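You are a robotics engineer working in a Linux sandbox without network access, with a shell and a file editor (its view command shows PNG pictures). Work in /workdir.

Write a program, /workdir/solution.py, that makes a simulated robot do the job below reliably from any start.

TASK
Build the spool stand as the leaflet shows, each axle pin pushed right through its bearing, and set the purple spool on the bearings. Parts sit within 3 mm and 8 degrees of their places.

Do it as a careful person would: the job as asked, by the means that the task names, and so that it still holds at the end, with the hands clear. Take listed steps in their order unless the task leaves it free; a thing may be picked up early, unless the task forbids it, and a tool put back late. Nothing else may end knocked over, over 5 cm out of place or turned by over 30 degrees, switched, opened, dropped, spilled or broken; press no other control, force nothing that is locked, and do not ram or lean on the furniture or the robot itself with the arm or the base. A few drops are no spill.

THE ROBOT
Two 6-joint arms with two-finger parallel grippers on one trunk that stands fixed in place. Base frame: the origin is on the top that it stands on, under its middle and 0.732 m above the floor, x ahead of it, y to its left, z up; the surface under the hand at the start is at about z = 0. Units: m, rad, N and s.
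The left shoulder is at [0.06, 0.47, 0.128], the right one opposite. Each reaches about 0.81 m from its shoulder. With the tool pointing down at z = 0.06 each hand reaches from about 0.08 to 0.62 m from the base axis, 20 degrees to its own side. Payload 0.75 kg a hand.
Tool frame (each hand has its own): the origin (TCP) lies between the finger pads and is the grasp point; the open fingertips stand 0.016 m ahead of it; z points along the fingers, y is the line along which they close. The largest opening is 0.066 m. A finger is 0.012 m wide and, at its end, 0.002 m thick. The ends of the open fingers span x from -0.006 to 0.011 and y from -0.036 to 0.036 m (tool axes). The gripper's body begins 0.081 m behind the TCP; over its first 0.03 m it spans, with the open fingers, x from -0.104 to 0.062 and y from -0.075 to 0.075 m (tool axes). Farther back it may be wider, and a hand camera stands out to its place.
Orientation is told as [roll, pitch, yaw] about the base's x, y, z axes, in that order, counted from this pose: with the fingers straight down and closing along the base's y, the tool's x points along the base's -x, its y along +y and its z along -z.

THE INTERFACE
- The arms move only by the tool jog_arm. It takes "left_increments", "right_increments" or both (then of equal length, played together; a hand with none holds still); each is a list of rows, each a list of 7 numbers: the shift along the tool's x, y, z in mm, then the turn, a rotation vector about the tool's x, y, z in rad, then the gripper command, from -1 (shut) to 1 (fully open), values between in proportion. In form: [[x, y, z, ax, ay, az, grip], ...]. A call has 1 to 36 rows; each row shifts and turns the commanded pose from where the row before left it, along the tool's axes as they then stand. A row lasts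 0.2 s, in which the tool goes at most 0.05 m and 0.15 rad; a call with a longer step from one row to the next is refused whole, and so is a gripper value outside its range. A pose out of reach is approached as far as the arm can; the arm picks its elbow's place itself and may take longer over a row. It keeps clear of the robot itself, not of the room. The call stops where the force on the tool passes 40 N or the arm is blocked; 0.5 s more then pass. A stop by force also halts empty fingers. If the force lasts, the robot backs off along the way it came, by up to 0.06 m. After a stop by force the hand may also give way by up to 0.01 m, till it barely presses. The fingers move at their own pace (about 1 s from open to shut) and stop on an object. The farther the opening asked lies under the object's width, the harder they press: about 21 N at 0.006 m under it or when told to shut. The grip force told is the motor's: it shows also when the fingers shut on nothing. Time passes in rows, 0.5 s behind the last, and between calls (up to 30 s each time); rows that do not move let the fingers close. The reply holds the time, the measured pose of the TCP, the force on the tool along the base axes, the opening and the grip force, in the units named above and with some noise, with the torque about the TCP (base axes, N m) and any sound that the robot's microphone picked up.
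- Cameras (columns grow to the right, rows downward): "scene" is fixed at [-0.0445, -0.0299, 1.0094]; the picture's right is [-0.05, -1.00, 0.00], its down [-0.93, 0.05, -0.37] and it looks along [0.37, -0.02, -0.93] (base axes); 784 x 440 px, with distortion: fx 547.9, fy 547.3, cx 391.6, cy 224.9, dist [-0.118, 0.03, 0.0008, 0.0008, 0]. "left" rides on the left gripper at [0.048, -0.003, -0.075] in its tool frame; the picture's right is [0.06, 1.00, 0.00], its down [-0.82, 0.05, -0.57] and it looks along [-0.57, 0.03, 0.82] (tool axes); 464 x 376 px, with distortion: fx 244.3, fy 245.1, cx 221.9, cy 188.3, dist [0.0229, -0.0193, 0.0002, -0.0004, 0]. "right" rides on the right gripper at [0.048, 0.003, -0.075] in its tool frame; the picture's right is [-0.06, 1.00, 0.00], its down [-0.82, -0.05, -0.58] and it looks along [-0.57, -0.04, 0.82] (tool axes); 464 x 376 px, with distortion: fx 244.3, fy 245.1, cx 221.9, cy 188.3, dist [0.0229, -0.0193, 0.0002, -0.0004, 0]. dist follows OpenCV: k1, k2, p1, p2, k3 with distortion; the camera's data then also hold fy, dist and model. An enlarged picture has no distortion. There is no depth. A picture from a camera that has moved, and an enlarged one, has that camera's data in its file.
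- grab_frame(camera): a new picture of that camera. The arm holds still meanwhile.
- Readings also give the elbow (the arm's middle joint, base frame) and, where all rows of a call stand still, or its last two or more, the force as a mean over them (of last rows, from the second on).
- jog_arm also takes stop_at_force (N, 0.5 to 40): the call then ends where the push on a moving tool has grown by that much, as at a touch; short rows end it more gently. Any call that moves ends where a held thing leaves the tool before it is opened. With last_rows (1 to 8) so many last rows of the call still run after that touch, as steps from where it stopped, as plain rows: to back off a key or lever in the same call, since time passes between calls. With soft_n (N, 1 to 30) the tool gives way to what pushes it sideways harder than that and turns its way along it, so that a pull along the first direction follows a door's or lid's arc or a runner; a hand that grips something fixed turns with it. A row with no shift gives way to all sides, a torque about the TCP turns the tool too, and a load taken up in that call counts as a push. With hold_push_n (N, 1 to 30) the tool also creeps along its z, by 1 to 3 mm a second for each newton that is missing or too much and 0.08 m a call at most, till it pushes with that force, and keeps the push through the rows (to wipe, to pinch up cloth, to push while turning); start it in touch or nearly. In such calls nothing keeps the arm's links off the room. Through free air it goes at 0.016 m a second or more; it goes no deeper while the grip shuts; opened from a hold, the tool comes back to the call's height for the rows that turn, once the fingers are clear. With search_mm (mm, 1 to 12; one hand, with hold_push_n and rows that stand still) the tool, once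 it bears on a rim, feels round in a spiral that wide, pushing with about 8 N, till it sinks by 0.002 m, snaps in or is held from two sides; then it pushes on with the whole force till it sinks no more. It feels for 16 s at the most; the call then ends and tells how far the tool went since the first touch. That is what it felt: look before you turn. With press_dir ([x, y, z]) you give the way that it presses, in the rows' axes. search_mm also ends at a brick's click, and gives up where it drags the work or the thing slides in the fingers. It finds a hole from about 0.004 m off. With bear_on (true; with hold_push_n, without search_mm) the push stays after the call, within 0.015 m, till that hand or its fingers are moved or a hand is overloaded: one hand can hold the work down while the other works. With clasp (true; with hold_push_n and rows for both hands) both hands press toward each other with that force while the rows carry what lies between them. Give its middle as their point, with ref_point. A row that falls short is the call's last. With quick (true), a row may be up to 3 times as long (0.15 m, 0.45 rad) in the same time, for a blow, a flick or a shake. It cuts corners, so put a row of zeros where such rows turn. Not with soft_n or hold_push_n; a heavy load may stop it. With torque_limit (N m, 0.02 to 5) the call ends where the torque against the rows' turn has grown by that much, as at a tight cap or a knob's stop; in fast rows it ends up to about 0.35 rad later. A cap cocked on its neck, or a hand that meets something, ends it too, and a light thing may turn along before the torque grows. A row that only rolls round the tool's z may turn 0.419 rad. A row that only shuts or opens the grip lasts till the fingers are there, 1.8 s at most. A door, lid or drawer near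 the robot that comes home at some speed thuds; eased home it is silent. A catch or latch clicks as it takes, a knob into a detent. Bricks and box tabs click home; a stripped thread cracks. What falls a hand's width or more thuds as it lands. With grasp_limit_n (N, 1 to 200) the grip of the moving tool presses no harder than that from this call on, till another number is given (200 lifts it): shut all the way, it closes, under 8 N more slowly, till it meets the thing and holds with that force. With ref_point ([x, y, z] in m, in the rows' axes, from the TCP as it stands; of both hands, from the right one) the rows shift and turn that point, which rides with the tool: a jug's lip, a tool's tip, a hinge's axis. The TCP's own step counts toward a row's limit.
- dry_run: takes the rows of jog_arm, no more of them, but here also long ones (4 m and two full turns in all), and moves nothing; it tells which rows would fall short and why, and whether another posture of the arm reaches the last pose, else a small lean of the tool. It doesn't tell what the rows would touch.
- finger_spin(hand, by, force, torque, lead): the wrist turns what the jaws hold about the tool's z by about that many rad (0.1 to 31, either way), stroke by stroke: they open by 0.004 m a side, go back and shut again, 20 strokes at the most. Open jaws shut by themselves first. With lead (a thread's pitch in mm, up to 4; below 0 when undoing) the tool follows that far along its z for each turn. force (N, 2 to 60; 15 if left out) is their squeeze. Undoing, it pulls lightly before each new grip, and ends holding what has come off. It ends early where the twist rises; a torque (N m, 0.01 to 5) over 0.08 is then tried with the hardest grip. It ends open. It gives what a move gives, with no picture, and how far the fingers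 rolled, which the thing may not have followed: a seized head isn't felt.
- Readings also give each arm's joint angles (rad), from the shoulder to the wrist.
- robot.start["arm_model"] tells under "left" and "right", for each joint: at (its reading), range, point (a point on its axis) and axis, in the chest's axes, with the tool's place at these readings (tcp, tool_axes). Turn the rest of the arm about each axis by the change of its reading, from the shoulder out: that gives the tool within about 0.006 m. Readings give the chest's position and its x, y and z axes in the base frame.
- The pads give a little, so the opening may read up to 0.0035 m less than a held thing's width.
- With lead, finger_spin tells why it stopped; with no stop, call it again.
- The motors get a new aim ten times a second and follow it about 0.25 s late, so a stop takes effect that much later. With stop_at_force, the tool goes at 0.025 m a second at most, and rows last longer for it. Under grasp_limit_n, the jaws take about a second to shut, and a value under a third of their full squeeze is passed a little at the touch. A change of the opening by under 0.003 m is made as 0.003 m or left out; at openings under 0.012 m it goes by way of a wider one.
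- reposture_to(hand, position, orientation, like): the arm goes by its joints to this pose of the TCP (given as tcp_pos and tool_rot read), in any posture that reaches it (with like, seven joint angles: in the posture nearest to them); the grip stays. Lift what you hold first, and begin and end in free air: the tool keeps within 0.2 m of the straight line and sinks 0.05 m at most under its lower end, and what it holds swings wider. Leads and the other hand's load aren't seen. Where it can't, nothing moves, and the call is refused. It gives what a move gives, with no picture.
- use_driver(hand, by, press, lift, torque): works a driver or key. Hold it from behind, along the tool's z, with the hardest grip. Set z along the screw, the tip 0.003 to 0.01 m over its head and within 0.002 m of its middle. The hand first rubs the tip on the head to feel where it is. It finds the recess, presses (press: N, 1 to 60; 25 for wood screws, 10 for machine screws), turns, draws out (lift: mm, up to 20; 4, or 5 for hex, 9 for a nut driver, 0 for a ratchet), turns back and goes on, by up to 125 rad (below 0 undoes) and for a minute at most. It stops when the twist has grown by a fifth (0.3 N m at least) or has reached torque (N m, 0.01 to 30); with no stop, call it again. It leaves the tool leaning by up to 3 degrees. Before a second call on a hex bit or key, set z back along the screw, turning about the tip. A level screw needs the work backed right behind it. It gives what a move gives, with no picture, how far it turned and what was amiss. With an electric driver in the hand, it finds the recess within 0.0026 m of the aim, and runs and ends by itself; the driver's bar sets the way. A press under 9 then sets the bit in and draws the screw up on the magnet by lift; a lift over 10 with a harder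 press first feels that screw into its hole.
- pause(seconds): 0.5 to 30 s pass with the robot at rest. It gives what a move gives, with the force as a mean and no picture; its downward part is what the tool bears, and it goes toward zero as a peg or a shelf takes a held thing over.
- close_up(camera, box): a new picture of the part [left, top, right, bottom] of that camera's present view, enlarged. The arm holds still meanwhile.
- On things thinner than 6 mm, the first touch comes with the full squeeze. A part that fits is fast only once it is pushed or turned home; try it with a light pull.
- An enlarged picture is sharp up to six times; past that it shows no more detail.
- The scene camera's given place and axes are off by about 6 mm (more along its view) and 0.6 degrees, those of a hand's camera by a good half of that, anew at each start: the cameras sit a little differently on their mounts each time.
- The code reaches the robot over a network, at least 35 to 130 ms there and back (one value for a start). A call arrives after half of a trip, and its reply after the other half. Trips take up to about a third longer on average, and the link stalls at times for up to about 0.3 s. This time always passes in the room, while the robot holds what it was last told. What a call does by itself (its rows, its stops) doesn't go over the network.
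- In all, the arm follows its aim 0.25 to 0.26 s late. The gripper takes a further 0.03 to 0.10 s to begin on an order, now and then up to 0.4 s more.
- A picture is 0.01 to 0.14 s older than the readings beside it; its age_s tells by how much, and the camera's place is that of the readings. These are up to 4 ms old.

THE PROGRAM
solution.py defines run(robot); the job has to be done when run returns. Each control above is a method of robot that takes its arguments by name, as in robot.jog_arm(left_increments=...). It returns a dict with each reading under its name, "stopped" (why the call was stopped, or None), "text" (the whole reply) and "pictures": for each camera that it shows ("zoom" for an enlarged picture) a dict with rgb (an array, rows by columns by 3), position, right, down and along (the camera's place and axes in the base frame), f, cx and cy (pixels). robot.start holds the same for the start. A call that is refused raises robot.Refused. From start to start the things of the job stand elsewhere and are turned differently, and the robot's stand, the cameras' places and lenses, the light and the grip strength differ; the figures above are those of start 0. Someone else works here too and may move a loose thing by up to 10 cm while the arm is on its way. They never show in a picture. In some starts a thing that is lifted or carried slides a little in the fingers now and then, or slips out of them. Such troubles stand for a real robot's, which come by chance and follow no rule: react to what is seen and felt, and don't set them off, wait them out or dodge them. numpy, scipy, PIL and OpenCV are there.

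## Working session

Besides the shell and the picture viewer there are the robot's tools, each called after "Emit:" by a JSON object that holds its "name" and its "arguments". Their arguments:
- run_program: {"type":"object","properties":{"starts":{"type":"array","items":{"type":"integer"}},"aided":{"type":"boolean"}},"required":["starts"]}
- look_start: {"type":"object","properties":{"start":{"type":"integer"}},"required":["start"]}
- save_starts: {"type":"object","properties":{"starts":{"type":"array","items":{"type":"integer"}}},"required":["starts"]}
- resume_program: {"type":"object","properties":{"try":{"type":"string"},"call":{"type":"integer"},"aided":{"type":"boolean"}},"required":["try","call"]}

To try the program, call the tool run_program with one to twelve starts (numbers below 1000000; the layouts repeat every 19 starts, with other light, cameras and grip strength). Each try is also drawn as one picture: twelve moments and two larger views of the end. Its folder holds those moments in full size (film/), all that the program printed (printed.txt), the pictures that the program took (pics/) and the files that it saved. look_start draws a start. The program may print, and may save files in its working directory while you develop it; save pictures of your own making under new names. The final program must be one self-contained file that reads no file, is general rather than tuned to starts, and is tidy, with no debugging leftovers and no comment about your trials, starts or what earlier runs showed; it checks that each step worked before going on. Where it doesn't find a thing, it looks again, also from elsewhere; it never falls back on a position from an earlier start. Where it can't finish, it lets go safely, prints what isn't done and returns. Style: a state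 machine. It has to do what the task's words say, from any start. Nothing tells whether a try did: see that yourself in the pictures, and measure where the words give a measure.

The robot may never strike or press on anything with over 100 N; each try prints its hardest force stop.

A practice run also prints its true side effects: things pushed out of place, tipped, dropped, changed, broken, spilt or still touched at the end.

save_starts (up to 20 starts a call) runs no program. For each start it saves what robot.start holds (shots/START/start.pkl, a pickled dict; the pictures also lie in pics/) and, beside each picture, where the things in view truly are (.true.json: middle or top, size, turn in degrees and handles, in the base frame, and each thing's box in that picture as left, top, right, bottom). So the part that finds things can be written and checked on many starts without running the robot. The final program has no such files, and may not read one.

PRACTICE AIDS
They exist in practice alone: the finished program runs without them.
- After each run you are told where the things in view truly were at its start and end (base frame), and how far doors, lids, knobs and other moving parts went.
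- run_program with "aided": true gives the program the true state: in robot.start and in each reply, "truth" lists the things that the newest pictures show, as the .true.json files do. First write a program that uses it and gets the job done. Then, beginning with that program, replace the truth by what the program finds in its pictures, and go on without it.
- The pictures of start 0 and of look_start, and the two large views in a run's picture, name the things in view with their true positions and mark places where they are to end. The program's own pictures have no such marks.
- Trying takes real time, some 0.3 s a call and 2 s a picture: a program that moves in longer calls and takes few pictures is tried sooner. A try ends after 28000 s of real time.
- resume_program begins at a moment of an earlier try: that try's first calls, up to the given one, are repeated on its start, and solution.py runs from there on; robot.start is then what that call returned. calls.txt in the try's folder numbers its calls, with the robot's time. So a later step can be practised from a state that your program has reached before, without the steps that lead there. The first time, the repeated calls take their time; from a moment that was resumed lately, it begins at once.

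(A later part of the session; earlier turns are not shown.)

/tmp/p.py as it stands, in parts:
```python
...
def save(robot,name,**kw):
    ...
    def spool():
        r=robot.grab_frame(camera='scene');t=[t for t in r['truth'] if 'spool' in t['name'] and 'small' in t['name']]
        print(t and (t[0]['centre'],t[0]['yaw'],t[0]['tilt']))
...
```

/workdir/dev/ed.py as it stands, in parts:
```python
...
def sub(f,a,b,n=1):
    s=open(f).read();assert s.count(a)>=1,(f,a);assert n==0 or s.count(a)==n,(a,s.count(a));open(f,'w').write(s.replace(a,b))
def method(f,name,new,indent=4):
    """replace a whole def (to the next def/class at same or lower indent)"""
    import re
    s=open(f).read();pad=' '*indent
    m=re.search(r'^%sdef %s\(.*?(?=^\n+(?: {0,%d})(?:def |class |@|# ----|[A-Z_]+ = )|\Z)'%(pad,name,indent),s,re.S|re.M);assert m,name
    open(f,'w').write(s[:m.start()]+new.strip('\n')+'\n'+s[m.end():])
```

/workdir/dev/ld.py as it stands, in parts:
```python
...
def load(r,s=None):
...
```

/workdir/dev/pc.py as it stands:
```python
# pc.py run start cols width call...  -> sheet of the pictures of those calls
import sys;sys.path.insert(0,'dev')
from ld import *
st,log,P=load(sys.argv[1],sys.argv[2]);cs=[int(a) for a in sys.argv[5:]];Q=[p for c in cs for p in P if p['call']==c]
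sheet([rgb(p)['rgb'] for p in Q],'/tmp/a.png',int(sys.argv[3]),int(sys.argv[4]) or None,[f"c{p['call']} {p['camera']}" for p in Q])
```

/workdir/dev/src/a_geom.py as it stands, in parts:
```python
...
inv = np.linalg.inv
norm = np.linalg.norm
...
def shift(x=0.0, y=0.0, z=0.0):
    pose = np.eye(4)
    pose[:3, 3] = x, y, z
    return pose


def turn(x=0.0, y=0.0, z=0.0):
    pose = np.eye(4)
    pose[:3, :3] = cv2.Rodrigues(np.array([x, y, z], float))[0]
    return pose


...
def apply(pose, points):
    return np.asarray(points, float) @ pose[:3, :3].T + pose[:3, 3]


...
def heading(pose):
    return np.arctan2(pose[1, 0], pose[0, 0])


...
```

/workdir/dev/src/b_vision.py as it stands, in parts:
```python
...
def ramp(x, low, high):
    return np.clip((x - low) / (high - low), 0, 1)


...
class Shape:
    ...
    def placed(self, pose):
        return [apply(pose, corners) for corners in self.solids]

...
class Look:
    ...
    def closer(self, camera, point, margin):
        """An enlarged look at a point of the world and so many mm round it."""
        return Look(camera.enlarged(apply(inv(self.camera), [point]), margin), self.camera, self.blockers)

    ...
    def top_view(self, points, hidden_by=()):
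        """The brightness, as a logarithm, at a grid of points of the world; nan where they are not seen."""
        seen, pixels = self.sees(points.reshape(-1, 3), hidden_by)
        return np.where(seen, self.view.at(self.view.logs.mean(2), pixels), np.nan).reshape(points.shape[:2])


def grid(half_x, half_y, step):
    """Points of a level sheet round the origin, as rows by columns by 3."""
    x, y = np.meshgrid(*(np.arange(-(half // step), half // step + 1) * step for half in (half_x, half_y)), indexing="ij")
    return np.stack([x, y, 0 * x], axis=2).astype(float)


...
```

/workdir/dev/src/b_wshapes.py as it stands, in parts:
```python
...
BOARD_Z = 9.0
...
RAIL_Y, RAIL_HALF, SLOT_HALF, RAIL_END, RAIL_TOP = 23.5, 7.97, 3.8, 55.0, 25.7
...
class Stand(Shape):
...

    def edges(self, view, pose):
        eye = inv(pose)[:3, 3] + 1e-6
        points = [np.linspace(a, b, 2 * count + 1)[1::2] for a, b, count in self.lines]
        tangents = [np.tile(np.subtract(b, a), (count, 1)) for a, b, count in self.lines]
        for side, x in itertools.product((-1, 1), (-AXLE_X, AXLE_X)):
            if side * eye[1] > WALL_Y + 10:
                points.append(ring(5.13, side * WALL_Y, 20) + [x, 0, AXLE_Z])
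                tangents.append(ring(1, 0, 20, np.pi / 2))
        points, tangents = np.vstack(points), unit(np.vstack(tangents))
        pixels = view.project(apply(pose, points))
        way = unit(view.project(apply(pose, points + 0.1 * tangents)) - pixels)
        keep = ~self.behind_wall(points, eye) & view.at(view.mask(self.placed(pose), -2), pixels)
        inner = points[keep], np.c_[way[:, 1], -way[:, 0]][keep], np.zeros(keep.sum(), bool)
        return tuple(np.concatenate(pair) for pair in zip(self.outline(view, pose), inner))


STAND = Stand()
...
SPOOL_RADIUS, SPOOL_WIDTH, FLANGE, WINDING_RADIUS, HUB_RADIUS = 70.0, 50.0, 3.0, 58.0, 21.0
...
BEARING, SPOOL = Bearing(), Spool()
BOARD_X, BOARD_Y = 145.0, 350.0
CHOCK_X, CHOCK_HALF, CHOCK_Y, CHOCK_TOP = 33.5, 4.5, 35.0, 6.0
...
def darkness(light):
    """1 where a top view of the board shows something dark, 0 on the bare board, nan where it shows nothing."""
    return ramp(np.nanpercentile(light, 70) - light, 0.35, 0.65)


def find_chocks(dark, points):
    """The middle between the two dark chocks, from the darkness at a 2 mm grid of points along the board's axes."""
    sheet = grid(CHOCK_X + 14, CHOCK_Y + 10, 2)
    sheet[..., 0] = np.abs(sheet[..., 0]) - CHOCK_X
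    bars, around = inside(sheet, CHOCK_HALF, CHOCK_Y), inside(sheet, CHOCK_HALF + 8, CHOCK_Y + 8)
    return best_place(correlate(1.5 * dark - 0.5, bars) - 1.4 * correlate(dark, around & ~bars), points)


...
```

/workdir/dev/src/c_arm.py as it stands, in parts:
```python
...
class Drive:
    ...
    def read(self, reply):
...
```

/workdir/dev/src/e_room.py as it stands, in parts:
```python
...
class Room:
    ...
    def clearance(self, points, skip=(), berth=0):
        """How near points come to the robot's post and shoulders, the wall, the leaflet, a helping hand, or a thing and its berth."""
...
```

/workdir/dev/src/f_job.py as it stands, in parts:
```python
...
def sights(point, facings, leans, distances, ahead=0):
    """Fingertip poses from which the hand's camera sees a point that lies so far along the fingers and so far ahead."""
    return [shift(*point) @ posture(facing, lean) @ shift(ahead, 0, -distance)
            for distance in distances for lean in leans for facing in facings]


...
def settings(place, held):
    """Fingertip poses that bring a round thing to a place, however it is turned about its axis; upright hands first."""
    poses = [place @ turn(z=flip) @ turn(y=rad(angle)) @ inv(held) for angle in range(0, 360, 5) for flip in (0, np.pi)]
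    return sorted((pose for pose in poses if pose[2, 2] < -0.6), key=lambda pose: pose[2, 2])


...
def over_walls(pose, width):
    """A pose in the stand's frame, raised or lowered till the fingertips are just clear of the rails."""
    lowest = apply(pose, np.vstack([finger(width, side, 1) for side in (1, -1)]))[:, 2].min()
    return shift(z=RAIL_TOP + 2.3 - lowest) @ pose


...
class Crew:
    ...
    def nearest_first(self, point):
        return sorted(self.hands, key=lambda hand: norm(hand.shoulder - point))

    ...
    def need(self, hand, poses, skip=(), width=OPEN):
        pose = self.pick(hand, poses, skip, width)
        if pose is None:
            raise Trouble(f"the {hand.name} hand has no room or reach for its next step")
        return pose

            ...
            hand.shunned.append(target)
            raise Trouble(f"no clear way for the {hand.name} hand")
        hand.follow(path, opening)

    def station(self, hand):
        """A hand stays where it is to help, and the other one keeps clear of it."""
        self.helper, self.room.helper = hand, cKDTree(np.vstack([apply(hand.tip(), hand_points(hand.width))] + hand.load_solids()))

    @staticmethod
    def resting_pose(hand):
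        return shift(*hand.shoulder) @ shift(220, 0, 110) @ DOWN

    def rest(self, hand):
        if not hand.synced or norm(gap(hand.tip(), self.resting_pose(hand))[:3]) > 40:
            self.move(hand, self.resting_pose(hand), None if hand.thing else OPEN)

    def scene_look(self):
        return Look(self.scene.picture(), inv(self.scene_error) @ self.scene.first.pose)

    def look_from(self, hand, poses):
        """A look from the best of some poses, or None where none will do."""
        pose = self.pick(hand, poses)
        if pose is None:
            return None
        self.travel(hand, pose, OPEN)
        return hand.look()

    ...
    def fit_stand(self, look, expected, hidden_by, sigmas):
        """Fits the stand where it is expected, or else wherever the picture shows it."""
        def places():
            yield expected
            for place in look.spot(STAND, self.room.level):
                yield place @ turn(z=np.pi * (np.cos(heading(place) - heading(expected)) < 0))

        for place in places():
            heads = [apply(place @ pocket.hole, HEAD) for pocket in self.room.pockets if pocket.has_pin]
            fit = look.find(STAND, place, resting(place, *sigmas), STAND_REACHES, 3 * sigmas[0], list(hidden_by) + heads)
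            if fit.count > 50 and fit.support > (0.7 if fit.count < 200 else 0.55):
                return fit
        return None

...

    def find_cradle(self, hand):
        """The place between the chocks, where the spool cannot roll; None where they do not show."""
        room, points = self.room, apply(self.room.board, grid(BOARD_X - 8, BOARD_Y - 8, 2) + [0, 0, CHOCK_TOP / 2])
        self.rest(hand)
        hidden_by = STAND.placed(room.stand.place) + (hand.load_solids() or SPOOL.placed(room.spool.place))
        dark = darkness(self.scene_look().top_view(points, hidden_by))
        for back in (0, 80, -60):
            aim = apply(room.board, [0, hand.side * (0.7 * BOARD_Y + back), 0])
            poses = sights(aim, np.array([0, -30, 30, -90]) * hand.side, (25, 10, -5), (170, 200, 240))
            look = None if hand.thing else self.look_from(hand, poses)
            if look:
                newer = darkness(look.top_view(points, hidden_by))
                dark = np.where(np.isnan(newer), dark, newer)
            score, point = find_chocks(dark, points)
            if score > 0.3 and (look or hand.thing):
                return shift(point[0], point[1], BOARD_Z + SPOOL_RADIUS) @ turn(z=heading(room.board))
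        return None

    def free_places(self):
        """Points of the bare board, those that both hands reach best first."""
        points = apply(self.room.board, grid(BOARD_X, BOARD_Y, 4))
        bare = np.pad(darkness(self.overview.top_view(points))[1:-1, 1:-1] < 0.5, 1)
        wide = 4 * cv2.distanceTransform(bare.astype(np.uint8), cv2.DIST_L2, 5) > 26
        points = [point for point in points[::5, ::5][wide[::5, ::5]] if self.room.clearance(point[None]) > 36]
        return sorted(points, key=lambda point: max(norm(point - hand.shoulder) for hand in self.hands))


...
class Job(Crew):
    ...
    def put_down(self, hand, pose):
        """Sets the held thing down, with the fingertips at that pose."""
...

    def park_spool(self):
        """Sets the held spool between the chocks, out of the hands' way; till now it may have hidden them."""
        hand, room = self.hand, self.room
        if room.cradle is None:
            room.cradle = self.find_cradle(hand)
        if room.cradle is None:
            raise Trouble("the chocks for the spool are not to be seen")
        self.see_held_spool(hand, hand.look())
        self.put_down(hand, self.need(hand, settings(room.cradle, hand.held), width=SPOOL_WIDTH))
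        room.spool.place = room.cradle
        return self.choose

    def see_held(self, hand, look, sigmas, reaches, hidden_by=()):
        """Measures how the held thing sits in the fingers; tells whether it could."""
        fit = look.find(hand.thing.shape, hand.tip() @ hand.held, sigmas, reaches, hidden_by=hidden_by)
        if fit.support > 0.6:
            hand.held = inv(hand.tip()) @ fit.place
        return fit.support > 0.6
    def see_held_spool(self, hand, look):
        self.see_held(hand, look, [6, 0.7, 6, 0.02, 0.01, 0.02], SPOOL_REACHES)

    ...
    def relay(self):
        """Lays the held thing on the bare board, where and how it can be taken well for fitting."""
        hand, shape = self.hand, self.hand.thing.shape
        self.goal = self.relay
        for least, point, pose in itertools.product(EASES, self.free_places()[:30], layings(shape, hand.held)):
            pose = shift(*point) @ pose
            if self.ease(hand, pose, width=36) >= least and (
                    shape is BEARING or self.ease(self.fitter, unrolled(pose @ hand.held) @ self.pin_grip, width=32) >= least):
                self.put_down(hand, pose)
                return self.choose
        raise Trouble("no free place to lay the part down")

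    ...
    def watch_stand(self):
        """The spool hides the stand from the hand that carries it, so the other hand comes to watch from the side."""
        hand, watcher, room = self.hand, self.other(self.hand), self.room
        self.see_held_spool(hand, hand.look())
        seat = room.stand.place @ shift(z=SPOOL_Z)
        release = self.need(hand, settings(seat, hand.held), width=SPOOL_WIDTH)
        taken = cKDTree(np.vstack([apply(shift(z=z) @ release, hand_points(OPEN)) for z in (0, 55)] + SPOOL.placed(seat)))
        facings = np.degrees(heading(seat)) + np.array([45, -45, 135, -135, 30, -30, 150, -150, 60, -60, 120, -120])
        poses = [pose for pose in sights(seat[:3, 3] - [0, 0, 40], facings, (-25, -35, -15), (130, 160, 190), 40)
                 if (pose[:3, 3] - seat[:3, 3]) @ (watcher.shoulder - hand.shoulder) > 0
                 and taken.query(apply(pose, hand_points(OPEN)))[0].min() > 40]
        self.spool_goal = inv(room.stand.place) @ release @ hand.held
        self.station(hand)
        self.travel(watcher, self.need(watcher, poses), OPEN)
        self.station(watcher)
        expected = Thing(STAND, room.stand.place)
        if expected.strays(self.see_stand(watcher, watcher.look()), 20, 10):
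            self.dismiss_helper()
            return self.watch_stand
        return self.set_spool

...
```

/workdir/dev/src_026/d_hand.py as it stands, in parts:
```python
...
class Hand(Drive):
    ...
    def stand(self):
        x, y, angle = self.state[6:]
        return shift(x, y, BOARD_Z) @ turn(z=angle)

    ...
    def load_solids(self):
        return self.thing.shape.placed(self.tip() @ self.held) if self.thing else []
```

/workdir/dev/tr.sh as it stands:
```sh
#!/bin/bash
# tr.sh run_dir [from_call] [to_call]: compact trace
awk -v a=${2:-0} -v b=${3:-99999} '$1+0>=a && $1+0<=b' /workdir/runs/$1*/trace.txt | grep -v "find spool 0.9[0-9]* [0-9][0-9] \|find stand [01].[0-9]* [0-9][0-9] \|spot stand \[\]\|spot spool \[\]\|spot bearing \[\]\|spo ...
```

```bash
cd /workdir; cat dev/src/c_arm.py
```

```text
# ---------------------------------------------------------------- arms

JOINTS = [0, 1, 3, 4, 5, 6]
OPEN, UPPER_ARM, ARM_RADIUS = 66.0, 264.0, 25.0
ROW_SHIFT, ROW_TURN, STRAIGHTEST = 40.0, 0.135, 0.3
SAG_PER_TORQUE = np.array([0, -3.2, -1.5, -17.0, -8.0, 0]) * 1e-3
FRICTION = np.array([2.5, 12.0, 7.5, 3.5, 4.5, 4.0]) * 1e-3
FRICTION_PER_TORQUE = np.array([0, 1.2, 0, 0, 0, 0]) * 1e-3
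LEAST_STEP = np.array([3.0, 4.0, 4.0, 3.5, 4.0, 4.0]) * 1e-3


class Trouble(Exception):
    """A step did not come off."""


class Chain:
    """The kinematics of one arm."""

    def __init__(self, start, name):
        model = start["arm_model"][name]
        chest = np.array(start["chest position"])
        self.zero = np.array(model["at"])[JOINTS]
        self.points = (np.array(model["point"])[JOINTS] + chest) * 1e3
        self.axes = unit(np.array(model["axis"])[JOINTS])
        self.limits = np.array(model["range"])[JOINTS]
        self.tool = pose_of(model["tool_axes"], (np.array(model["tcp"]) + chest) * 1e3)

    def forward(self, q):
        """The tool's pose, its Jacobian and a point on each joint's axis."""
        pose, axes, points = np.eye(4), np.empty((6, 3)), np.empty((6, 3))
        for i in range(6):
            axes[i], points[i] = pose[:3, :3] @ self.axes[i], apply(pose, self.points[i])
            link = turn(*self.axes[i] * (q[i] - self.zero[i]))
            link[:3, 3] = self.points[i] - link[:3, :3] @ self.points[i]
            pose = pose @ link
        pose = pose @ self.tool
        return pose, np.vstack([np.cross(axes, pose[:3, 3] - points).T, axes.T]), points

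    def inverse(self, target, q):
        """Joint angles near q that give the pose, or None."""
        scale = np.array([1e-3, 1e-3, 1e-3, 1, 1, 1])
        for _ in range(40):
            pose, jacobian, _ = self.forward(q)
            error, jacobian = gap(pose, target) * scale, jacobian * scale[:, None]
            if np.abs(error).max() < 1e-5:
                return q
            step = np.linalg.solve(jacobian.T @ jacobian + 1e-6 * np.eye(6), jacobian.T @ error)
            q = q + step * min(1, 0.3 / np.abs(step).max())
        return None

    def allows(self, q, margin):
        """Whether the joints keep a margin from their ends, and the elbow from being straight."""
        return q is not None and q[2] > STRAIGHTEST + margin and bool(
            np.all(q > self.limits[:, 0] + margin) and np.all(q < self.limits[:, 1] - margin))

    def torques(self, q, load=0.0):
        """Roughly what gravity puts on each joint, in N m."""
        pose, jacobian, points = self.forward(q)
        masses = ((2, (points[1] + points[2]) / 2, 1.0), (3, (points[2] + points[3]) / 2, 0.8),
                  (6, apply(pose, [0, 0, -110]), 0.9), (6, pose[:3, 3], load))
        torques = np.zeros(6)
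        for count, centre, mass in masses:
            moments = np.cross(centre - points[:count], [0, 0, -9.81e-3 * mass])
            torques[:count] += (jacobian[3:, :count].T * moments).sum(1)
        return torques


class Drive:
    """Moves one arm so that its readings come to rest where asked, in spite of sag and friction."""

    def __init__(self, robot, name):
        self.robot, self.name = robot, name
        self.chain, self.body = Chain(robot.start, name), Chain(robot.start, name)
        self.shoulder = self.chain.points[1]
        self.body.tool = self.body.tool @ FINGERTIP
        self.read(robot.start)
        self.command = self.chain.forward(self.q)[0]
        self.opening = OPEN
        self.load, self.pace = 0.0, 1.0
        self.learnt = {1: np.zeros(6), -1: np.zeros(6)}
        self.synced, self.shunned = False, []

    def read(self, reply):
        pose = shift(*np.array(reply[self.name + "_tcp_pos"]) * 1e3)
        pose[:3, :3] = Rotation.from_euler("xyz", reply[self.name + "_tool_rot"]).as_matrix() @ DOWN[:3, :3]
        angles = np.array(reply[self.name + "_joint angles"])[JOINTS]
        exact = self.chain.inverse(pose, angles)
        self.q = angles if exact is None else exact
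        self.width = reply[self.name + "_width"] * 1e3
        self.force = np.array(reply[self.name + "_wrist_force"])

    def lead(self, q, ways):
        """How far the command has to lie from q for joints that go the given ways (-1, 0 or 1)."""
        torques = self.chain.torques(q, self.load)
        middle = SAG_PER_TORQUE * torques + (self.learnt[1] + self.learnt[-1]) / 2
        half = FRICTION + FRICTION_PER_TORQUE * np.abs(torques) + (self.learnt[1] - self.learnt[-1]) / 2
        return middle + ways * half

    def rows_to(self, pose):
        twist = to_twist(inv(self.command) @ pose)
        count = int(max(norm(twist[:3]) / 48, norm(twist[3:]) / 0.147)) + 1
        start, rows = self.command, []
        for i in range(1, count + 1):
            command = start @ from_twist(twist * i / count)
            rows.append([*map(float, to_twist(inv(self.command) @ command)), float(self.opening / OPEN * 2 - 1)])
            self.command = command
        return rows

    def play(self, rows, **manner):
        for i in range(0, len(rows), 36):
            reply = self.robot.jog_arm(**{self.name + "_increments": rows[i:i + 36]}, **manner)
            self.read(reply)
            if reply["stopped"] or "out of reach" in reply["text"]:
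                self.command, self.synced = self.chain.forward(self.q)[0], False
                self.shunned += [] if "left the tool" in reply["text"] else [self.tip()]
                raise Trouble(f"the {self.name} hand stopped: {reply['stopped'] or 'out of reach'}")

    def follow(self, path, opening=None, free=True):
        """Goes through joint angles, one row each. In free air it learns from where it comes to rest."""
        self.opening = self.opening if opening is None else opening
        rows, start, last, ways = [], self.q, self.q, np.zeros(6)
        for q in path:
            moving = np.abs(q - last) > 1e-3
            ways = np.where(moving, np.sign(q - last), ways)
            last = np.where(moving, q, last)
            rows += self.rows_to(self.chain.forward(q + self.lead(q, ways))[0])
        rows += self.rows_to(self.command) + self.rows_to(self.chain.forward(path[-1] + self.lead(path[-1], 0))[0])
        self.play(rows)
        if free and not self.synced:
            self.reposture(path[-1])
        elif free:
            error = np.clip(path[-1] - self.q, -0.012, 0.012)
            for way in (1, -1):
                self.learnt[way] += 0.3 * error * (ways == way) * (np.abs(path[-1] - start) > 0.6 * LEAST_STEP)

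    def reposture(self, q):
        """Goes to joint angles by the joints, which also tells the commanded pose anew."""
        pose = self.chain.forward(q + self.lead(q, 0))[0]
        angles = Rotation.from_matrix(pose[:3, :3] @ DOWN[:3, :3].T).as_euler("xyz")
        self.read(self.robot.reposture_to(hand=self.name, position=(pose[:3, 3] / 1e3).tolist(),
                                          orientation=angles.tolist(), like=np.insert(q, 2, 0).tolist()))
        self.command, self.synced = pose, True

    def grip(self, opening):
        self.opening = opening
        self.play(self.rows_to(self.command))

    def bear_down(self, force):
        """Presses straight down on what the fingertips stand on: the command leads by as much as the joints yield."""
        rows = []
        for load in np.linspace(self.load, -force / 9.81, 8):
            self.load = load
            rows += self.rows_to(self.chain.forward(self.q + self.lead(self.q, 0))[0])
        self.play(rows + self.rows_to(self.command) * 3)

    def tip(self, q=None):
        """Where the fingertips truly are, as far as that is known."""
        return self.body.forward(self.q if q is None else q)[0]

    def elbow(self, q):
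        """The corner of the upper arm that stands out behind the elbow."""
        return apply(shift(*self.shoulder) @ turn(z=q[0] * self.chain.axes[0, 2]) @ turn(y=q[1]), [0, 0, UPPER_ARM])

    def solve(self, target, margin):
        """Joint angles that put the fingertips at a pose, or None."""
        x, y, _ = target[:3, 3] - self.shoulder
        q = np.array([np.arctan2(y, x) * self.chain.axes[0, 2], 0.3, 1.3, 0, 1.5, 0])
        pose, jacobian, _ = self.body.forward(q)
        q[5] = heading(inv(pose) @ target) * (jacobian[3:, 5] @ pose[:3, 2])
        q = self.body.inverse(target, q)
        return wrap(q) if q is not None and self.chain.allows(wrap(q), margin) else None

    def line(self, q, target, step=ROW_SHIFT):
        """Joint angles that take the fingertips from those of q straight to a pose, or None."""
        start, path, margin = self.tip(q), [], min(0, q[2] - STRAIGHTEST - 0.05)
        way = gap(start, target)
        count = int(max(norm(way[:3]) / step, norm(way[3:]) / ROW_TURN) / self.pace) + 1
        for part in np.arange(1, count + 1) / count:
            pose = turn(*way[3:] * part) @ start
            pose[:3, 3] = start[:3, 3] + way[:3] * part
            q = self.body.inverse(pose, q)
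            if not self.chain.allows(q, margin):
                return None
            path.append(q)
        return path

    def swing(self, q, target):
        """Joint angles that go evenly from q to others."""
        poses = [self.tip(between) for between in np.linspace(q, target, 9)]
        steps = np.array([gap(a, b) for a, b in zip(poses, poses[1:])])
        rows = 8 * max(norm(steps[:, :3], axis=1).max() / ROW_SHIFT, norm(steps[:, 3:], axis=1).max() / ROW_TURN)
        return list(np.linspace(q, target, int(rows / self.pace) + 2))

    def go(self, target, step=ROW_SHIFT, opening=None, free=True):
        path = self.line(self.q, target, step)
        if path is None:
            raise Trouble(f"the {self.name} hand cannot reach {target[:3, 3].round()}")
        self.follow(path, opening, free)

    def settle(self, target, slack, point=(0, 0, 0), axes=np.eye(3), tries=6):
        """Nudges till a point that rides with the fingertips is within slack of its place, along the given axes."""
        for _ in range(tries + 1):
            tip = self.tip()
            lever = np.cross(np.eye(3), tip[:3, :3] @ np.array(point, float)).T
            weights = np.block([[axes.T, axes.T @ lever], [np.zeros((3, 3)), np.eye(3)]])
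            weights /= np.r_[slack, [rad(1.5)] * 3][:, None]
            error = weights @ gap(tip, target)
            if np.abs(error).max() < 1 or _ == tries or not self.nudge(error, weights):
                return np.abs(error).max() < 1.5

    def nudge(self, error, weights):
        """One small step against a weighted error, by those joints alone that can make it in spite of stiction."""
        jacobian = weights @ self.body.forward(self.q)[1]
        best = (error @ error, None)
        for chosen in itertools.product((False, True), repeat=6):
            chosen, step = np.array(chosen), np.zeros(6)
            if not chosen.any():
                continue
            step[chosen] = np.linalg.lstsq(jacobian[:, chosen], error, rcond=None)[0]
            step[chosen] = np.sign(step[chosen]) * np.maximum(np.abs(step), LEAST_STEP)[chosen]
            cost = ((error - jacobian @ step) ** 2).sum() + ((jacobian * 0.4 * LEAST_STEP * chosen) ** 2).sum()
            if cost < best[0]:
                best = (cost, step)
        if best[1] is not None:
            self.follow([self.q + best[1]])
        return best[1] is not None
```

```bash
cd /workdir; export OMP_NUM_THREADS=1; python dev/pc.py 030 35 3 464 440 441 442 454 455 456; cp /tmp/a.png /tmp/b.png; python dev/pc.py 030 39 3 464 332 335; dev/tr.sh 030_start35 478 520; python - <<'E'
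from PIL import Image
a=Image.open('/tmp/b.png');b=Image.open('/tmp/a.png');W=Image.new('RGB',(a.width,a.height+b.height));W.paste(a,(0,0));W.paste(b,(0,a.height));W.save('/tmp/c.png')
E
```

```text
478 go [-0.3 0.2 2.4 0.3 -0.1 0.1] w 49.6 [3.8 2.6 -4.1]
478 WATCH_STAND right t 752.3
479 find spool 1.0 210 at [381.3 -239.3 99.5 -1.4 0.8 -70.7] moved [0.3 -1 0.7 -1.3 -0 -0.2]
481 find stand 0.96 376 at [370.7 26.4 7.6 0.2 -0.5 0.8] moved [1.1 0.1 -1.4 0.2 -0.5 0.1]
481 SET_SPOOL right t 
485 find spool 0.85 520 at [371.2 25.8 115.7 0.9 -24.9 0.9] moved [-1.6 -1.1 -6 1 -0 -0.2]
485 find stand 0.97 831 at [370.3 26.9 8.1 0.4 -0.4 0.8] moved [0.2 0.8 -0.9 0.4 -0.4 0.2]
485 spool offset [1.66 0.04 18.08]
486 settle True [0.8 0.2 0.2 -0.1 -0 0.1] q [1.17 0.68 0.81 -0.38 1.48 1.17]
489 find spool 0.9 562 at [368.4 26.6 111.3 0.1 -25 0.7] moved [-0.2 0.8 0 -0.1 0 -0 ]
489 find stand 0.97 795 at [370.3 26.8 8.1 0.4 -0.4 0.8] moved [1 0.8 -0.9 0.4 -0.4 0 ]
489 spool offset [-1.23 0.04 13.59]
490 go [-2.6 1 -1.5 -0.2 -0.1 0.2] w 49.6 [1 1.3 -4 ]
493 find spool 0.95 582 at [372.2 24.7 98.7 0.3 -24.9 0.5] moved [0.3 -0.2 0.1 -0 -0 -0 ]
493 find stand 0.98 609 at [370.2 26.6 8.1 0.4 -0.4 0.8] moved [0.8 0.7 -0.9 0.4 -0.4 0 ]
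493 spool offset [2.6 -1.48 1 ]
494 grip 66 -> 65.7
495 CHECK_SPOOL right t 772.1
498 find spool 0.92 651 at [370.2 25 97.6 0.2 -24.9 0.9] moved [-2.4 0.3 -0.2 -0 0 0.4]
498 find stand 0.97 612 at [370.2 26.6 8.2 0.3 -0.4 0.9] moved [0.9 0.9 -0.8 0.3 -0.4 0 ]
498 spool offset [0.57 -1.42 -0.2 ]
500 FINISH right t 779.8
```

View /tmp/c.png

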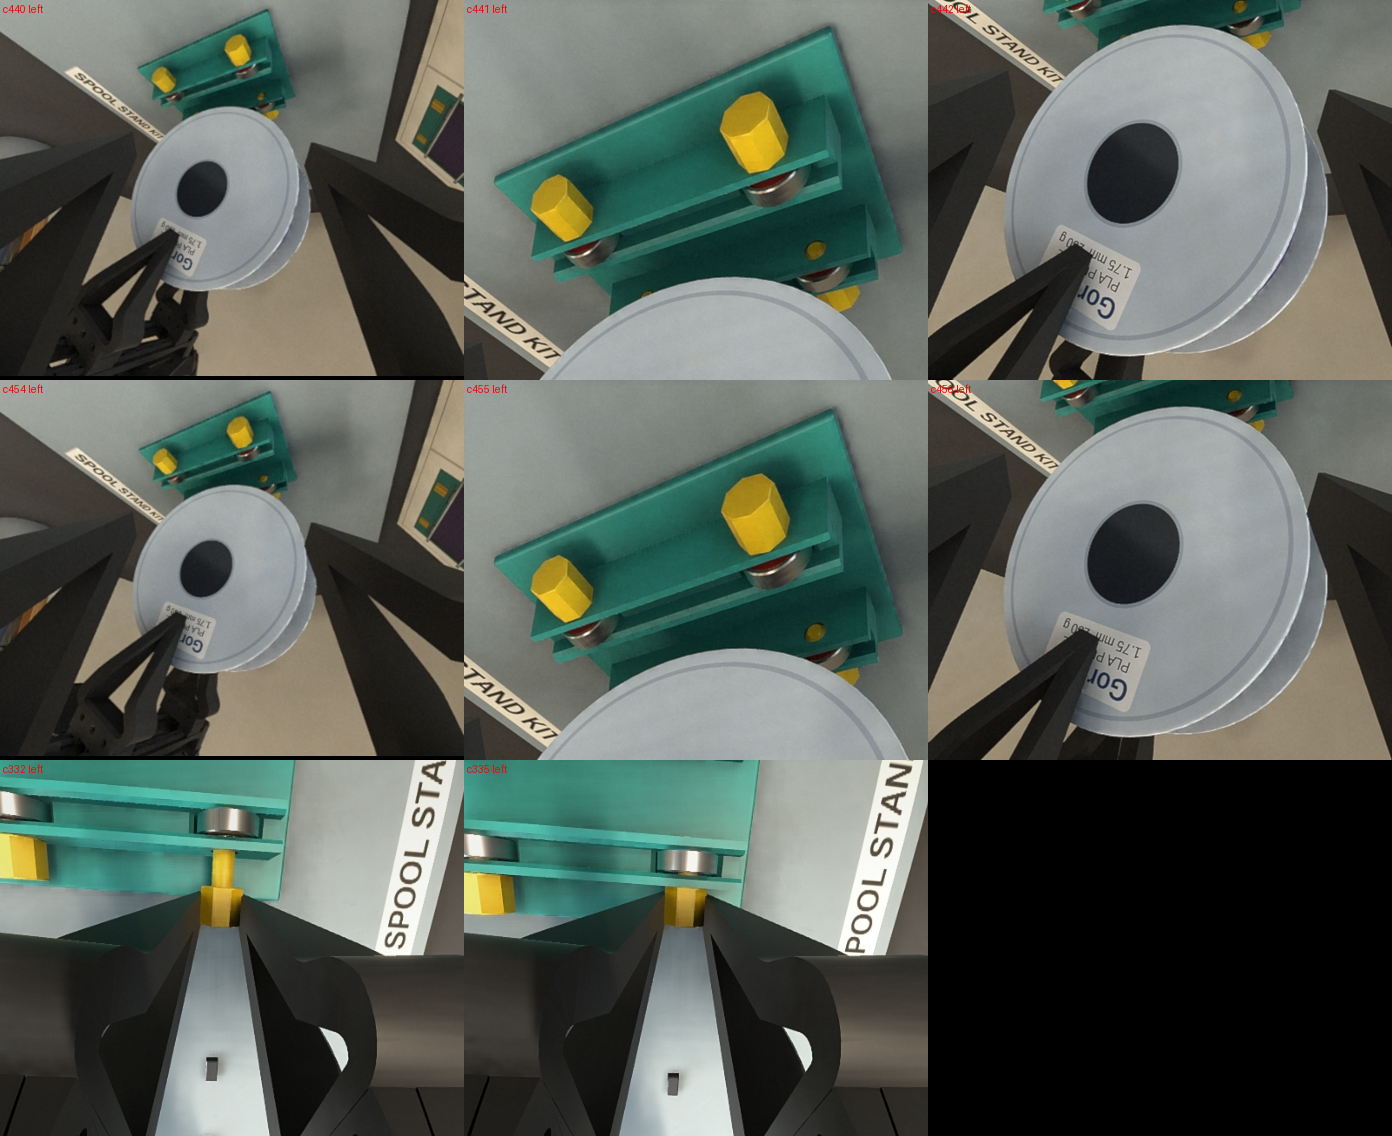

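```bash
cd /workdir; export OMP_NUM_THREADS=1; cat > /tmp/z.py <<'E'
import sys,glob,re,numpy as np
rows=[]
for d in sorted(sum([glob.glob(f'/workdir/runs/{r}_start*') for r in sys.argv[1:]],[])):
    st=None;cur=None;fing=''
    for l in open(d+'/trace.txt'):
        w=l.split()
        if len(w)>1 and w[1].isupper(): st=w[1];first=True
        nums=lambda s:[float(x) for x in re.findall(r'-?\d+\.?\d*',s)]
        if st=='SEAT_BEARING' and len(w)>1:
            if w[1]=='settle': first=True
            if w[1]=='go' and first: v=nums(l.split('[')[1]);first=False;cur=v
        if st=='CHECK_BEARING' and 'find stand' in l and cur: m=nums(l.split('moved')[1]);rows.append((cur[2],np.hypot(m[0],m[1]),m[2],d[-11:]));cur=None
rows.sort()
import itertools
z=np.array([r[0] for r in rows]);m=np.array([r[1] for r in rows])
for a,b in zip([-4,-2,-1,0,1,1.5,2],[-2,-1,0,1,1.5,2,9]):
    k=(z>=a)&(z<b);print(a,b,k.sum(),m[k].mean().round(2) if k.any() else '',m[k].max().round(2) if k.any() else '')
print(rows[-8:])
E
python /tmp/z.py 027 029 030; grep -h "fingers True" runs/0{27,29,30}_start*/trace.txt | awk '{$1="";print}' | sed 's/fingers True//' | tr -d '[]' | awk '{print $1,$2,$3}' | paste - - | column -t | head -40; cat dev/dbg.py | head -120
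```

```text
-4 -2 3 1.11 1.36
-2 -1 3 0.43 0.54
-1 0 21 0.46 1.06
0 1 51 0.57 1.82
1 1.5 17 0.77 4.36
1.5 2 16 0.93 1.92
2 9 3 2.72 4.43
[(1.8, np.float64(1.3416407864998738), -0.3, '029_start26'), (1.8, np.float64(1.9235384061671343), 0.2, '029_start30'), (1.9, np.float64(0.31622776601683794), 0.1, '30_start110'), (1.9, np.float64(0.7211102550927978), 0.9, '30_start110'), (1.9, np.float64(1.5811388300841898), 0.1, '030_start32'), (2.0, np.float64(4.428317965096906), 0.2, '030_start38'), (2.4, np.float64(0.223606797749979), 0.1, '030_start36'), (2.5, np.float64(3.517101079013795), -0.0, '030_start38')]

# ======== dev tracing
import functools as _ft, traceback as _tb, os as _os
_LOG=open('trace.txt','w');_R=[None]
def tw(T): return (to_twist(T)*[1,1,1,57.3,57.3,57.3]).round(1)
def log(*a): print(_R[0].n,*a,file=_LOG,flush=True)
_NM={id(STAND):'stand',id(PIN):'pin',id(PIN_HEAD):'head',id(BEARING):'bearing',id(SPOOL):'spool'}
def _wrap(cls,name,after):
    f=getattr(cls,name)
    @_ft.wraps(f)
    def g(self,*a,**k):
        r=f(self,*a,**k);after(self,r,*a,**k);return r
    setattr(cls,name,g)
_FITS=[]
def _find(s,r,shape,place,*a,**k):
    log('   find',_NM.get(id(shape),'?'),round(float(r.support),2),r.count,'at',tw(r.place),'moved',tw(inv(place)@r.place))
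    _FITS.append((_R[0].n,_NM.get(id(shape),'?'),r.pose,s.camera,s.blockers))
_wrap(Look,'find',_find)
_wrap(Look,'spot',lambda s,r,shape,*a,**k: log('   spot',_NM[id(shape)],[(*p[:3,3].round().astype(int).tolist(),'up' if abs(p[2,1])>.7 else round(np.degrees(heading(p)))) for p in r]) if shape not in(STAND,SPOOL) or not r else None)
_wrap(Drive,'settle',lambda s,r,t,*a,**k: log('   settle',r,(gap(s.tip(),t)*[1,1,1,57,57,57]).round(1),'q',s.q))
_wrap(Drive,'bear_down',lambda s,r,f: log('   bear',s.force,_R[0].last.get(s.name+'_mean force'),tw(s.tip())[:3]))
_wrap(Drive,'grip',lambda s,r,o: log('   grip',round(o),'->',round(s.width,1)))
_wrap(Drive,'go',lambda s,r,t,*a,**k: log('   go',(gap(s.tip(),t)*[1,1,1,57,57,57]).round(1),'w',round(s.width,1),s.force) if not k.get('free',True) else None)
_wrap(Hand,'find_fingers',lambda s,r,v: log('   fingers',r,tw(inv(FINGERTIP)@s.mount@s.tip_in_camera)))
_wrap(Crew,'calibrate',lambda s,r,h: log('  calibrated',h.name,(h.state[:6]*1e3).round(),tw(h.stand)))
_wrap(Hand,'agree',lambda h,r,*a: log('  agreed',h.name,(h.state[:6]*1e3).round(),tw(h.stand)))
_wrap(Crew,'find_cradle',lambda s,r,h: log('  cradle',r is not None and tw(inv(s.room.stand.place)@r)))
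_wrap(Job,'see_pin_and_stand',lambda s,r,h: log('  pin in hand',tw(inv(h.held))[:3],'tip at hole',apply(inv(r)@h.tip()@h.held,[0,SHAFT_LENGTH,0]).round(1),tw(inv(r)@h.tip()@h.held)[3:]))
_wrap(Job,'spool_offset',lambda s,r,*a: log('  spool offset',r[1]))
_wrap(Crew,'find_rack',lambda s,r: log('  rack',r))
def _trace(name):
    f=globals()[name]
    def g(*a,**k):
        r=f(*a,**k);log('  ',name,r[0] if isinstance(r,tuple) else r,np.round(getattr(a[0],'shares',0),2));return r
    globals()[name]=g
for _n in('shows_seated_bearing','find_chocks','find_board'): _trace(_n)
import io as _io,types as _ty
_CK={}
class _P(_pk.Pickler):
    def persistent_id(s,o):
        if isinstance(o,Rec): return ('robot',)
        if isinstance(o,np.ndarray): return ('none',) if o.size>100000 else None
        if isinstance(o,_ty.FunctionType) and o.__name__=='<lambda>': return ('none',)
        if isinstance(o,_ty.MethodType): return ('method',o.__name__)
        if isinstance(o,type) and o.__name__=='Refused': return ('refused',)
        if isinstance(o,(type,Shape)):
            for k,v in globals().items():
                if v is o: return ('g',k)
def _checkpoint(job,name):
    b=_io.BytesIO();_P(b).dump(job.__dict__);_CK.setdefault(_R[0].n,(name,b.getvalue()))
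def restore(robot,run,call):
    import glob
    name,b=_pk.load(open(glob.glob(f'/workdir/runs/{run}')[0]+'/ck.pkl','rb'))[call];job=Job.__new__(Job)
    class U(_pk.Unpickler):
        def persistent_load(s,p): return {'robot':lambda:robot,'none':lambda:None,'method':lambda:getattr(job,p[1]),'refused':lambda:robot.Refused,'g':lambda:globals()[p[1]]}[p[0]]()
    job.__dict__.update(U(_io.BytesIO(b)).load());robot.n=call
    return job,getattr(job,name)
def _state(name):
    f=getattr(Job,name)
    @_ft.wraps(f)
    def g(self):
        log(name.upper(),self.hand and self.hand.name,'t',_R[0].last.get('t',''))
        _checkpoint(self,name)
        try: return f(self)
        except Exception as e: log('  !!',repr(e));raise
    setattr(Job,name,g)
for _n in 'survey get_bearings search choose assign square_pin put_back locate grasp park_spool seat_bearing check_bearing relay insert_pin press_pin hold_stand watch_stand check_pin set_spool check_spool recover topple_pin inspect finish'.split():
    if hasattr(Job,_n): _state(_n)
def run(robot):
    robot=_R[0]=Rec(robot)
    try: main(robot)
    except Exception: log(_tb.format_exc());print(_tb.format_exc()[-900:])
    finally: robot.save();_pk.dump(_CK,open('ck.pkl','wb'));_pk.dump(_FITS,open('fits.pkl','wb'));print('calls',robot.n)
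def main(robot):
    Job.MOST_TROUBLES=6;job=Job(robot);job.run(job.survey)bash: column: command not found
```

```bash
cd /workdir; export OMP_NUM_THREADS=1; cat > /tmp/z2.py <<'E'
import sys,glob,re,numpy as np
o=[]
for d in sorted(sum([glob.glob(f'/workdir/runs/{r}_start*') for r in sys.argv[1:]],[])):
    st=None
    for l in open(d+'/trace.txt'):
        w=l.split()
        if len(w)>1 and w[1].isupper(): st=w[1];first=True
        nums=lambda s:[float(x) for x in re.findall(r'-?\d+\.?\d*',s)]
        if st=='SEAT_BEARING' and len(w)>1:
            if w[1]=='settle': first=True
            if w[1]=='go' and first:
                v=nums(l.split('[')[1]);first=False
                if v[2]<-1.5:o.append(v[2])
print(sorted(o))
E
python /tmp/z2.py 027 029 030
cat > /tmp/sp.py <<'E'
import sys,glob,pickle,re;sys.path.insert(0,'dev')
import numpy as np
for d in sorted(glob.glob('runs/029_start*')+glob.glob('runs/030_start*')):
    F=pickle.load(open(d+'/fits.pkl','rb'));L=open(d+'/trace.txt').read().splitlines()
    calls={int(l.split()[0]) for l in L if 'spool offset' in l or 'over the stand' in l}
    sup={int(l.split()[0]):l.split()[3:5] for l in L if 'find spool' in l}
    o=[]
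    for n,nm,pose,cam,b in F:
        if nm=='spool' and n in calls:
            e=np.linalg.inv(pose)[:3,3];o.append(f"{np.degrees(np.arccos(abs(e[1])/np.linalg.norm(e))):.0f}@{np.linalg.norm(e):.0f}:{sup[n][0]}/{sup[n][1]}")
    print(d[5:],*o[:2],'..',*o[-1:])
E
python /tmp/sp.py
```

```text
[-12.8, -10.9, -10.6, -10.5, -10.3, -10.2, -10.1, -10.0, -10.0, -9.9, -8.8, -8.8, -8.4, -8.4, -8.1, -4.1, -3.7, -2.9, -2.7, -2.2, -1.6]
029_start103 ..
029_start118 51@262:0.91/517 53@269:0.87/570 .. 53@276:0.86/683
029_start19 ..
029_start20 48@262:0.9/505 52@266:0.91/585 .. 52@271:0.94/702
029_start21 52@263:0.86/504 53@269:0.85/569 .. 54@276:0.85/697
029_start22 48@252:0.91/521 52@260:0.88/584 .. 53@266:0.81/692
029_start23 52@250:0.91/579 53@258:0.86/622 .. 54@264:0.91/721
029_start24 51@267:0.84/529 53@269:0.8/589 .. 54@276:0.81/701
029_start26 37@234:0.76/494 39@238:0.83/534 .. 41@245:0.82/633
029_start28 50@263:0.89/555 51@268:0.87/597 .. 52@276:0.86/700
029_start29 40@263:0.97/513 40@264:0.98/520 .. 42@270:0.94/650
029_start30 39@261:0.94/494 40@268:0.96/532 .. 41@274:0.92/639
030_start103 49@267:0.9/512 51@270:0.91/580 .. 52@274:0.91/698
030_start110 49@251:0.92/533 52@256:0.93/594 .. 53@261:0.93/721
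030_start19 47@210:0.92/563 48@214:0.94/584 .. 50@221:0.94/693
030_start31 50@261:0.9/516 53@268:0.88/587 .. 54@275:0.86/699
030_start32 39@258:0.99/529 40@266:0.99/538 .. 42@273:0.96/666
030_start33 47@209:0.99/574 48@213:0.98/622 .. 49@218:0.96/741
030_start34 50@259:0.86/525 52@267:0.87/611 .. 53@271:0.87/699
030_start35 33@204:0.0/376 32@200:0.0/391 .. 40@239:0.92/651
030_start36 48@257:0.93/527 51@261:0.86/590 .. 51@266:0.87/717
030_start37 50@260:0.9/532 52@264:0.87/577 .. 53@269:0.87/707
030_start38 ..
030_start39 49@255:0.9/541 52@262:0.88/592 .. 53@268:0.86/703
```

```bash
cd /workdir; export OMP_NUM_THREADS=1; cp -r dev/src dev/src_030; cat > /tmp/e.py <<'E'
import sys;sys.path.insert(0,'dev')
from ed import *
sub(J,"return shift(z=RAIL_TOP + 2.3 - lowest) @ pose","return shift(z=RAIL_TOP + 3.3 - lowest) @ pose")
sub(J,"if fit.count > 50 and fit.support > (0.7 if fit.count < 200 else 0.55):","if fit.count > 50 and fit.support > 0.72 - 0.17 * ramp(fit.count, 80, 200):")
method(J,'find_cradle','''
    def find_cradle(self, hand):
        """The place between the chocks, where the spool cannot roll; None where they do not show."""
        room, points = self.room, apply(self.room.board, grid(BOARD_X - 8, BOARD_Y - 8, 2) + [0, 0, CHOCK_TOP / 2])
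        self.rest(hand)
        hidden_by = STAND.placed(room.stand.place) + (hand.load_solids() or SPOOL.placed(room.spool.place))
        scene, dark = self.scene_look(), np.full(points.shape[:2], np.nan)
        for back in (0, 80, -60):
            aim = apply(room.board, [0, hand.side * (0.7 * BOARD_Y + back), 0])
            poses = sights(aim, np.array([0, -30, 30, -90]) * hand.side, (25, 10, -5), (170, 200, 240))
            look = scene.closer(self.scene, aim, 120) if hand.thing else self.look_from(hand, poses)
            if look:
                newer = darkness(look.top_view(points, hidden_by))
                dark = np.where(np.isnan(newer), dark, newer)
                score, point = find_chocks(dark, points)
                if score > 0.3:
                    return self.spool_place(point)
        return None

    def spool_place(self, point):
        """The spool standing on a point of the board, with its axis along the board."""
        return shift(point[0], point[1], BOARD_Z + SPOOL_RADIUS) @ turn(z=heading(self.room.board))
''')
method(J,'free_places','''
    def free_places(self, radius):
        """Points of the board that is bare for that far round them, those that both hands reach best first."""
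        points = apply(self.room.board, grid(BOARD_X, BOARD_Y, 4))
        bare = np.pad(darkness(self.overview.top_view(points))[1:-1, 1:-1] < 0.5, 1)
        wide = 4 * cv2.distanceTransform(bare.astype(np.uint8), cv2.DIST_L2, 5) > radius
        points = [point for point in points[::5, ::5][wide[::5, ::5]] if self.room.clearance(point[None]) > radius + 10]
        return sorted(points, key=lambda point: max(norm(point - hand.shoulder) for hand in self.hands))
''')
sub(J,"self.free_places()[:30]","self.free_places(26)[:30]")
method(J,'park_spool','''
    def park_spool(self):
        """Sets the held spool out of the hands' way: between the chocks, which it may have hidden, or else on the bare board."""
        hand, room = self.hand, self.room
        if room.cradle is None:
            room.cradle = self.find_cradle(hand)
        self.see_held_spool(hand, hand.look())
        places = [room.cradle]
        if room.cradle is None:
            points = [point for point in self.free_places(34) if self.nearest_first(point)[0] is hand]
            points.sort(key=lambda point: abs(apply(inv(room.board), point)[0]) - norm(point - room.stand.at))
            places = map(self.spool_place, points[:10])
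        pose = self.need(hand, (pose for place in places for pose in settings(place, hand.held)), width=SPOOL_WIDTH)
        self.put_down(hand, pose)
        room.cradle = room.spool.place
        return self.choose
''')
sub(J,'''        poses = [pose for pose in sights(seat[:3, 3] - [0, 0, 40], facings, (-25, -35, -15), (130, 160, 190), 40)
                 if (pose[:3, 3] - seat[:3, 3]) @ (watcher.shoulder - hand.shoulder) > 0
''','''        poses = [pose for pose in sights(seat[:3, 3] - [0, 0, 40], facings, (-25, -35, -15, -5), (130, 160, 190), 40)
                 if (pose[:3, 3] - seat[:3, 3]) @ (watcher.shoulder - hand.shoulder) > 0
                 and SPOOL.shows_winding((inv(shift(z=30) @ seat) @ pose @ inv(watcher.tip_in_camera))[:3, 3])
''')
sub(S,'''    def edges(self, view, pose):
        """The purple's outline''','''    @staticmethod
    def shows_winding(eye):
        """Whether an eye looks over the nearer flange steeply enough to see a good part of the purple."""
        return norm(eye[::2]) - SPOOL_RADIUS > 0.47 * (abs(eye[1]) - SPOOL_WIDTH / 2)

    def edges(self, view, pose):
        """The purple's outline''')
E
python /tmp/e.py; cat dev/t_plan.py; cat dev/layouts.py; cat dev/res.sh; cat dev/src/a_geom.py | sed -n 1,109p
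```

```text
from ck import *
from layouts import *
import time
g,job=ck('022_start0',420);globals().update({k:v for k,v in g.items() if k[0]!='_'})
room=job.room;room.loose=[];room.helper=job.helper=None
for h in job.hands: h.take(None,None)
for i in range(19):
    bx,by=BX[i];sx,sy,a=SP[i];t=time.time()
    room.stand.place=shift(bx,by,9);room.board=shift(bx+10,by,9);room.spool.place=shift(bx+sx,by+sy,79)@turn(z=rad(a-90));room.cradle=None
    for p in room.pockets: p.has_pin=p.pin_home=False
    way=job.spool_in_the_way()
    if way: room.spool.place=shift(bx+30,by-230,79)
    out=[]
    for j,p in enumerate(room.pockets):
        f=job.fitting(p);p.has_pin=True
        out.append('-' if not f else f"{f[0].name[0]}{[k for k,G in enumerate(PIN_GRIPS) if G is f[1]][0]}h{[k for k,G in enumerate(holds(p)) if np.allclose(G,f[2])][0]} e{job.ease(f[0],room.stand.place@p.hole@f[1],[room.stand],26):.1f}")
    print(i,bx,by,way,out,round(time.time()-t,1))
BX=dict(zip(range(19),[(315,25),(215,25),(265,-25),(215,25),(215,-25),(315,-25),(265,-25),(315,25),(215,-25),(265,-25),(265,25),(365,-25),(215,-25),(365,-25),(315,25),(265,-25),(365,25),(215,25),(215,25)]))
SP=dict(zip(range(19),[(57,-239,7),(57,-309,-26),(21,-151,127),(12,-258,8),(11,-166,-97),(33,-314,66),(48,-144,165),(113,-245,0),(15,-166,61),(24,-131,85),(9,-125,104),(112,-97,174),(-21,-297,-171),(43,-168,-153),(0,-249,-14),(1,-206,-21),(13,-267,-161),(55,-165,-14),(105,-264,-83)]))
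#!/bin/bash
# res.sh RUN_startS call ['extra python (indented 4)'] : build a solution that resumes from a checkpoint
cd /workdir; cat dev/dbg.py > /tmp/res.py; cat >> /tmp/res.py <<X
def main(robot):
    Job.MOST_TROUBLES=4;job,state=restore(robot,'$1',$2)
$3
    job.run(state)
X
dev/mk.sh /tmp/res.py
"""Builds the spool stand: four bearings, four axle pins, then the spool on top.

Lengths are in mm and angles in rad. A pose is a 4 x 4 matrix; "a_in_b" takes points of frame a to frame b.
"""
import itertools

import cv2
import numpy as np
from scipy.spatial import cKDTree
from scipy.spatial.transform import Rotation

inv = np.linalg.inv
norm = np.linalg.norm
rad = np.radians


# ---------------------------------------------------------------- geometry

def unit(v):
    return v / (norm(v, axis=-1, keepdims=True) + 1e-12)


def shift(x=0.0, y=0.0, z=0.0):
    pose = np.eye(4)
    pose[:3, 3] = x, y, z
    return pose


def turn(x=0.0, y=0.0, z=0.0):
    pose = np.eye(4)
    pose[:3, :3] = cv2.Rodrigues(np.array([x, y, z], float))[0]
    return pose


def from_twist(twist):
    """The pose that shifts by the first three numbers and turns by the last three."""
    return shift(*twist[:3]) @ turn(*twist[3:])


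def to_twist(pose):
    return np.r_[pose[:3, 3], Rotation.from_matrix(pose[:3, :3]).as_rotvec()]


def pose_of(axes, origin):
    pose = shift(*origin)
    pose[:3, :3] = Rotation.from_matrix(np.transpose(axes)).as_matrix()
    return pose


def apply(pose, points):
    return np.asarray(points, float) @ pose[:3, :3].T + pose[:3, 3]


def gap(pose, target):
    """Shift and turn from a pose to a target, along the world's axes."""
    return np.r_[target[:3, 3] - pose[:3, 3], Rotation.from_matrix(target[:3, :3] @ pose[:3, :3].T).as_rotvec()]


def heading(pose):
    return np.arctan2(pose[1, 0], pose[0, 0])


def wrap(angle, period=2 * np.pi):
    return (angle + period / 2) % period - period / 2


def box(low, high):
    return np.array(list(itertools.product(*zip(low, high))), float)


def ring(radius, y, count=48, phase=0.0):
    """Points of a circle round the y axis."""
    angles = phase + np.arange(count) * 2 * np.pi / count
    return np.c_[radius * np.cos(angles), np.full(count, y), radius * np.sin(angles)]


def cylinder(radius, low, high):
    return np.vstack([ring(radius, low), ring(radius, high)])


def box_distance(points, low, high):
    """How far points lie outside a box; negative inside it."""
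    beyond = np.maximum(np.subtract(low, points), np.subtract(points, high))
    return norm(np.maximum(beyond, 0), axis=-1) + np.minimum(beyond.max(-1), 0)


def raised(pose, height):
    """The pose lifted to a height, unless it is higher already."""
    return shift(z=max(0, height - pose[2, 3])) @ pose


def levelled(pose):
    """The pose without its tilt."""
    return shift(*pose[:3, 3]) @ turn(z=heading(pose))


def unrolled(pose):
    """The pose turned about its y axis till its x axis is level."""
    x = unit(np.cross(pose[:3, 1], [0, 0, 1]))
    return pose_of([x, pose[:3, 1], np.cross(x, pose[:3, 1])], pose[:3, 3])


DOWN = turn(y=np.pi)


def posture(facing, lean=0):
    """A hand over its fingertips: its camera faces that way (degrees), and its body leans by that much the same way."""
    return turn(z=rad(facing)) @ turn(y=rad(lean)) @ DOWN
```

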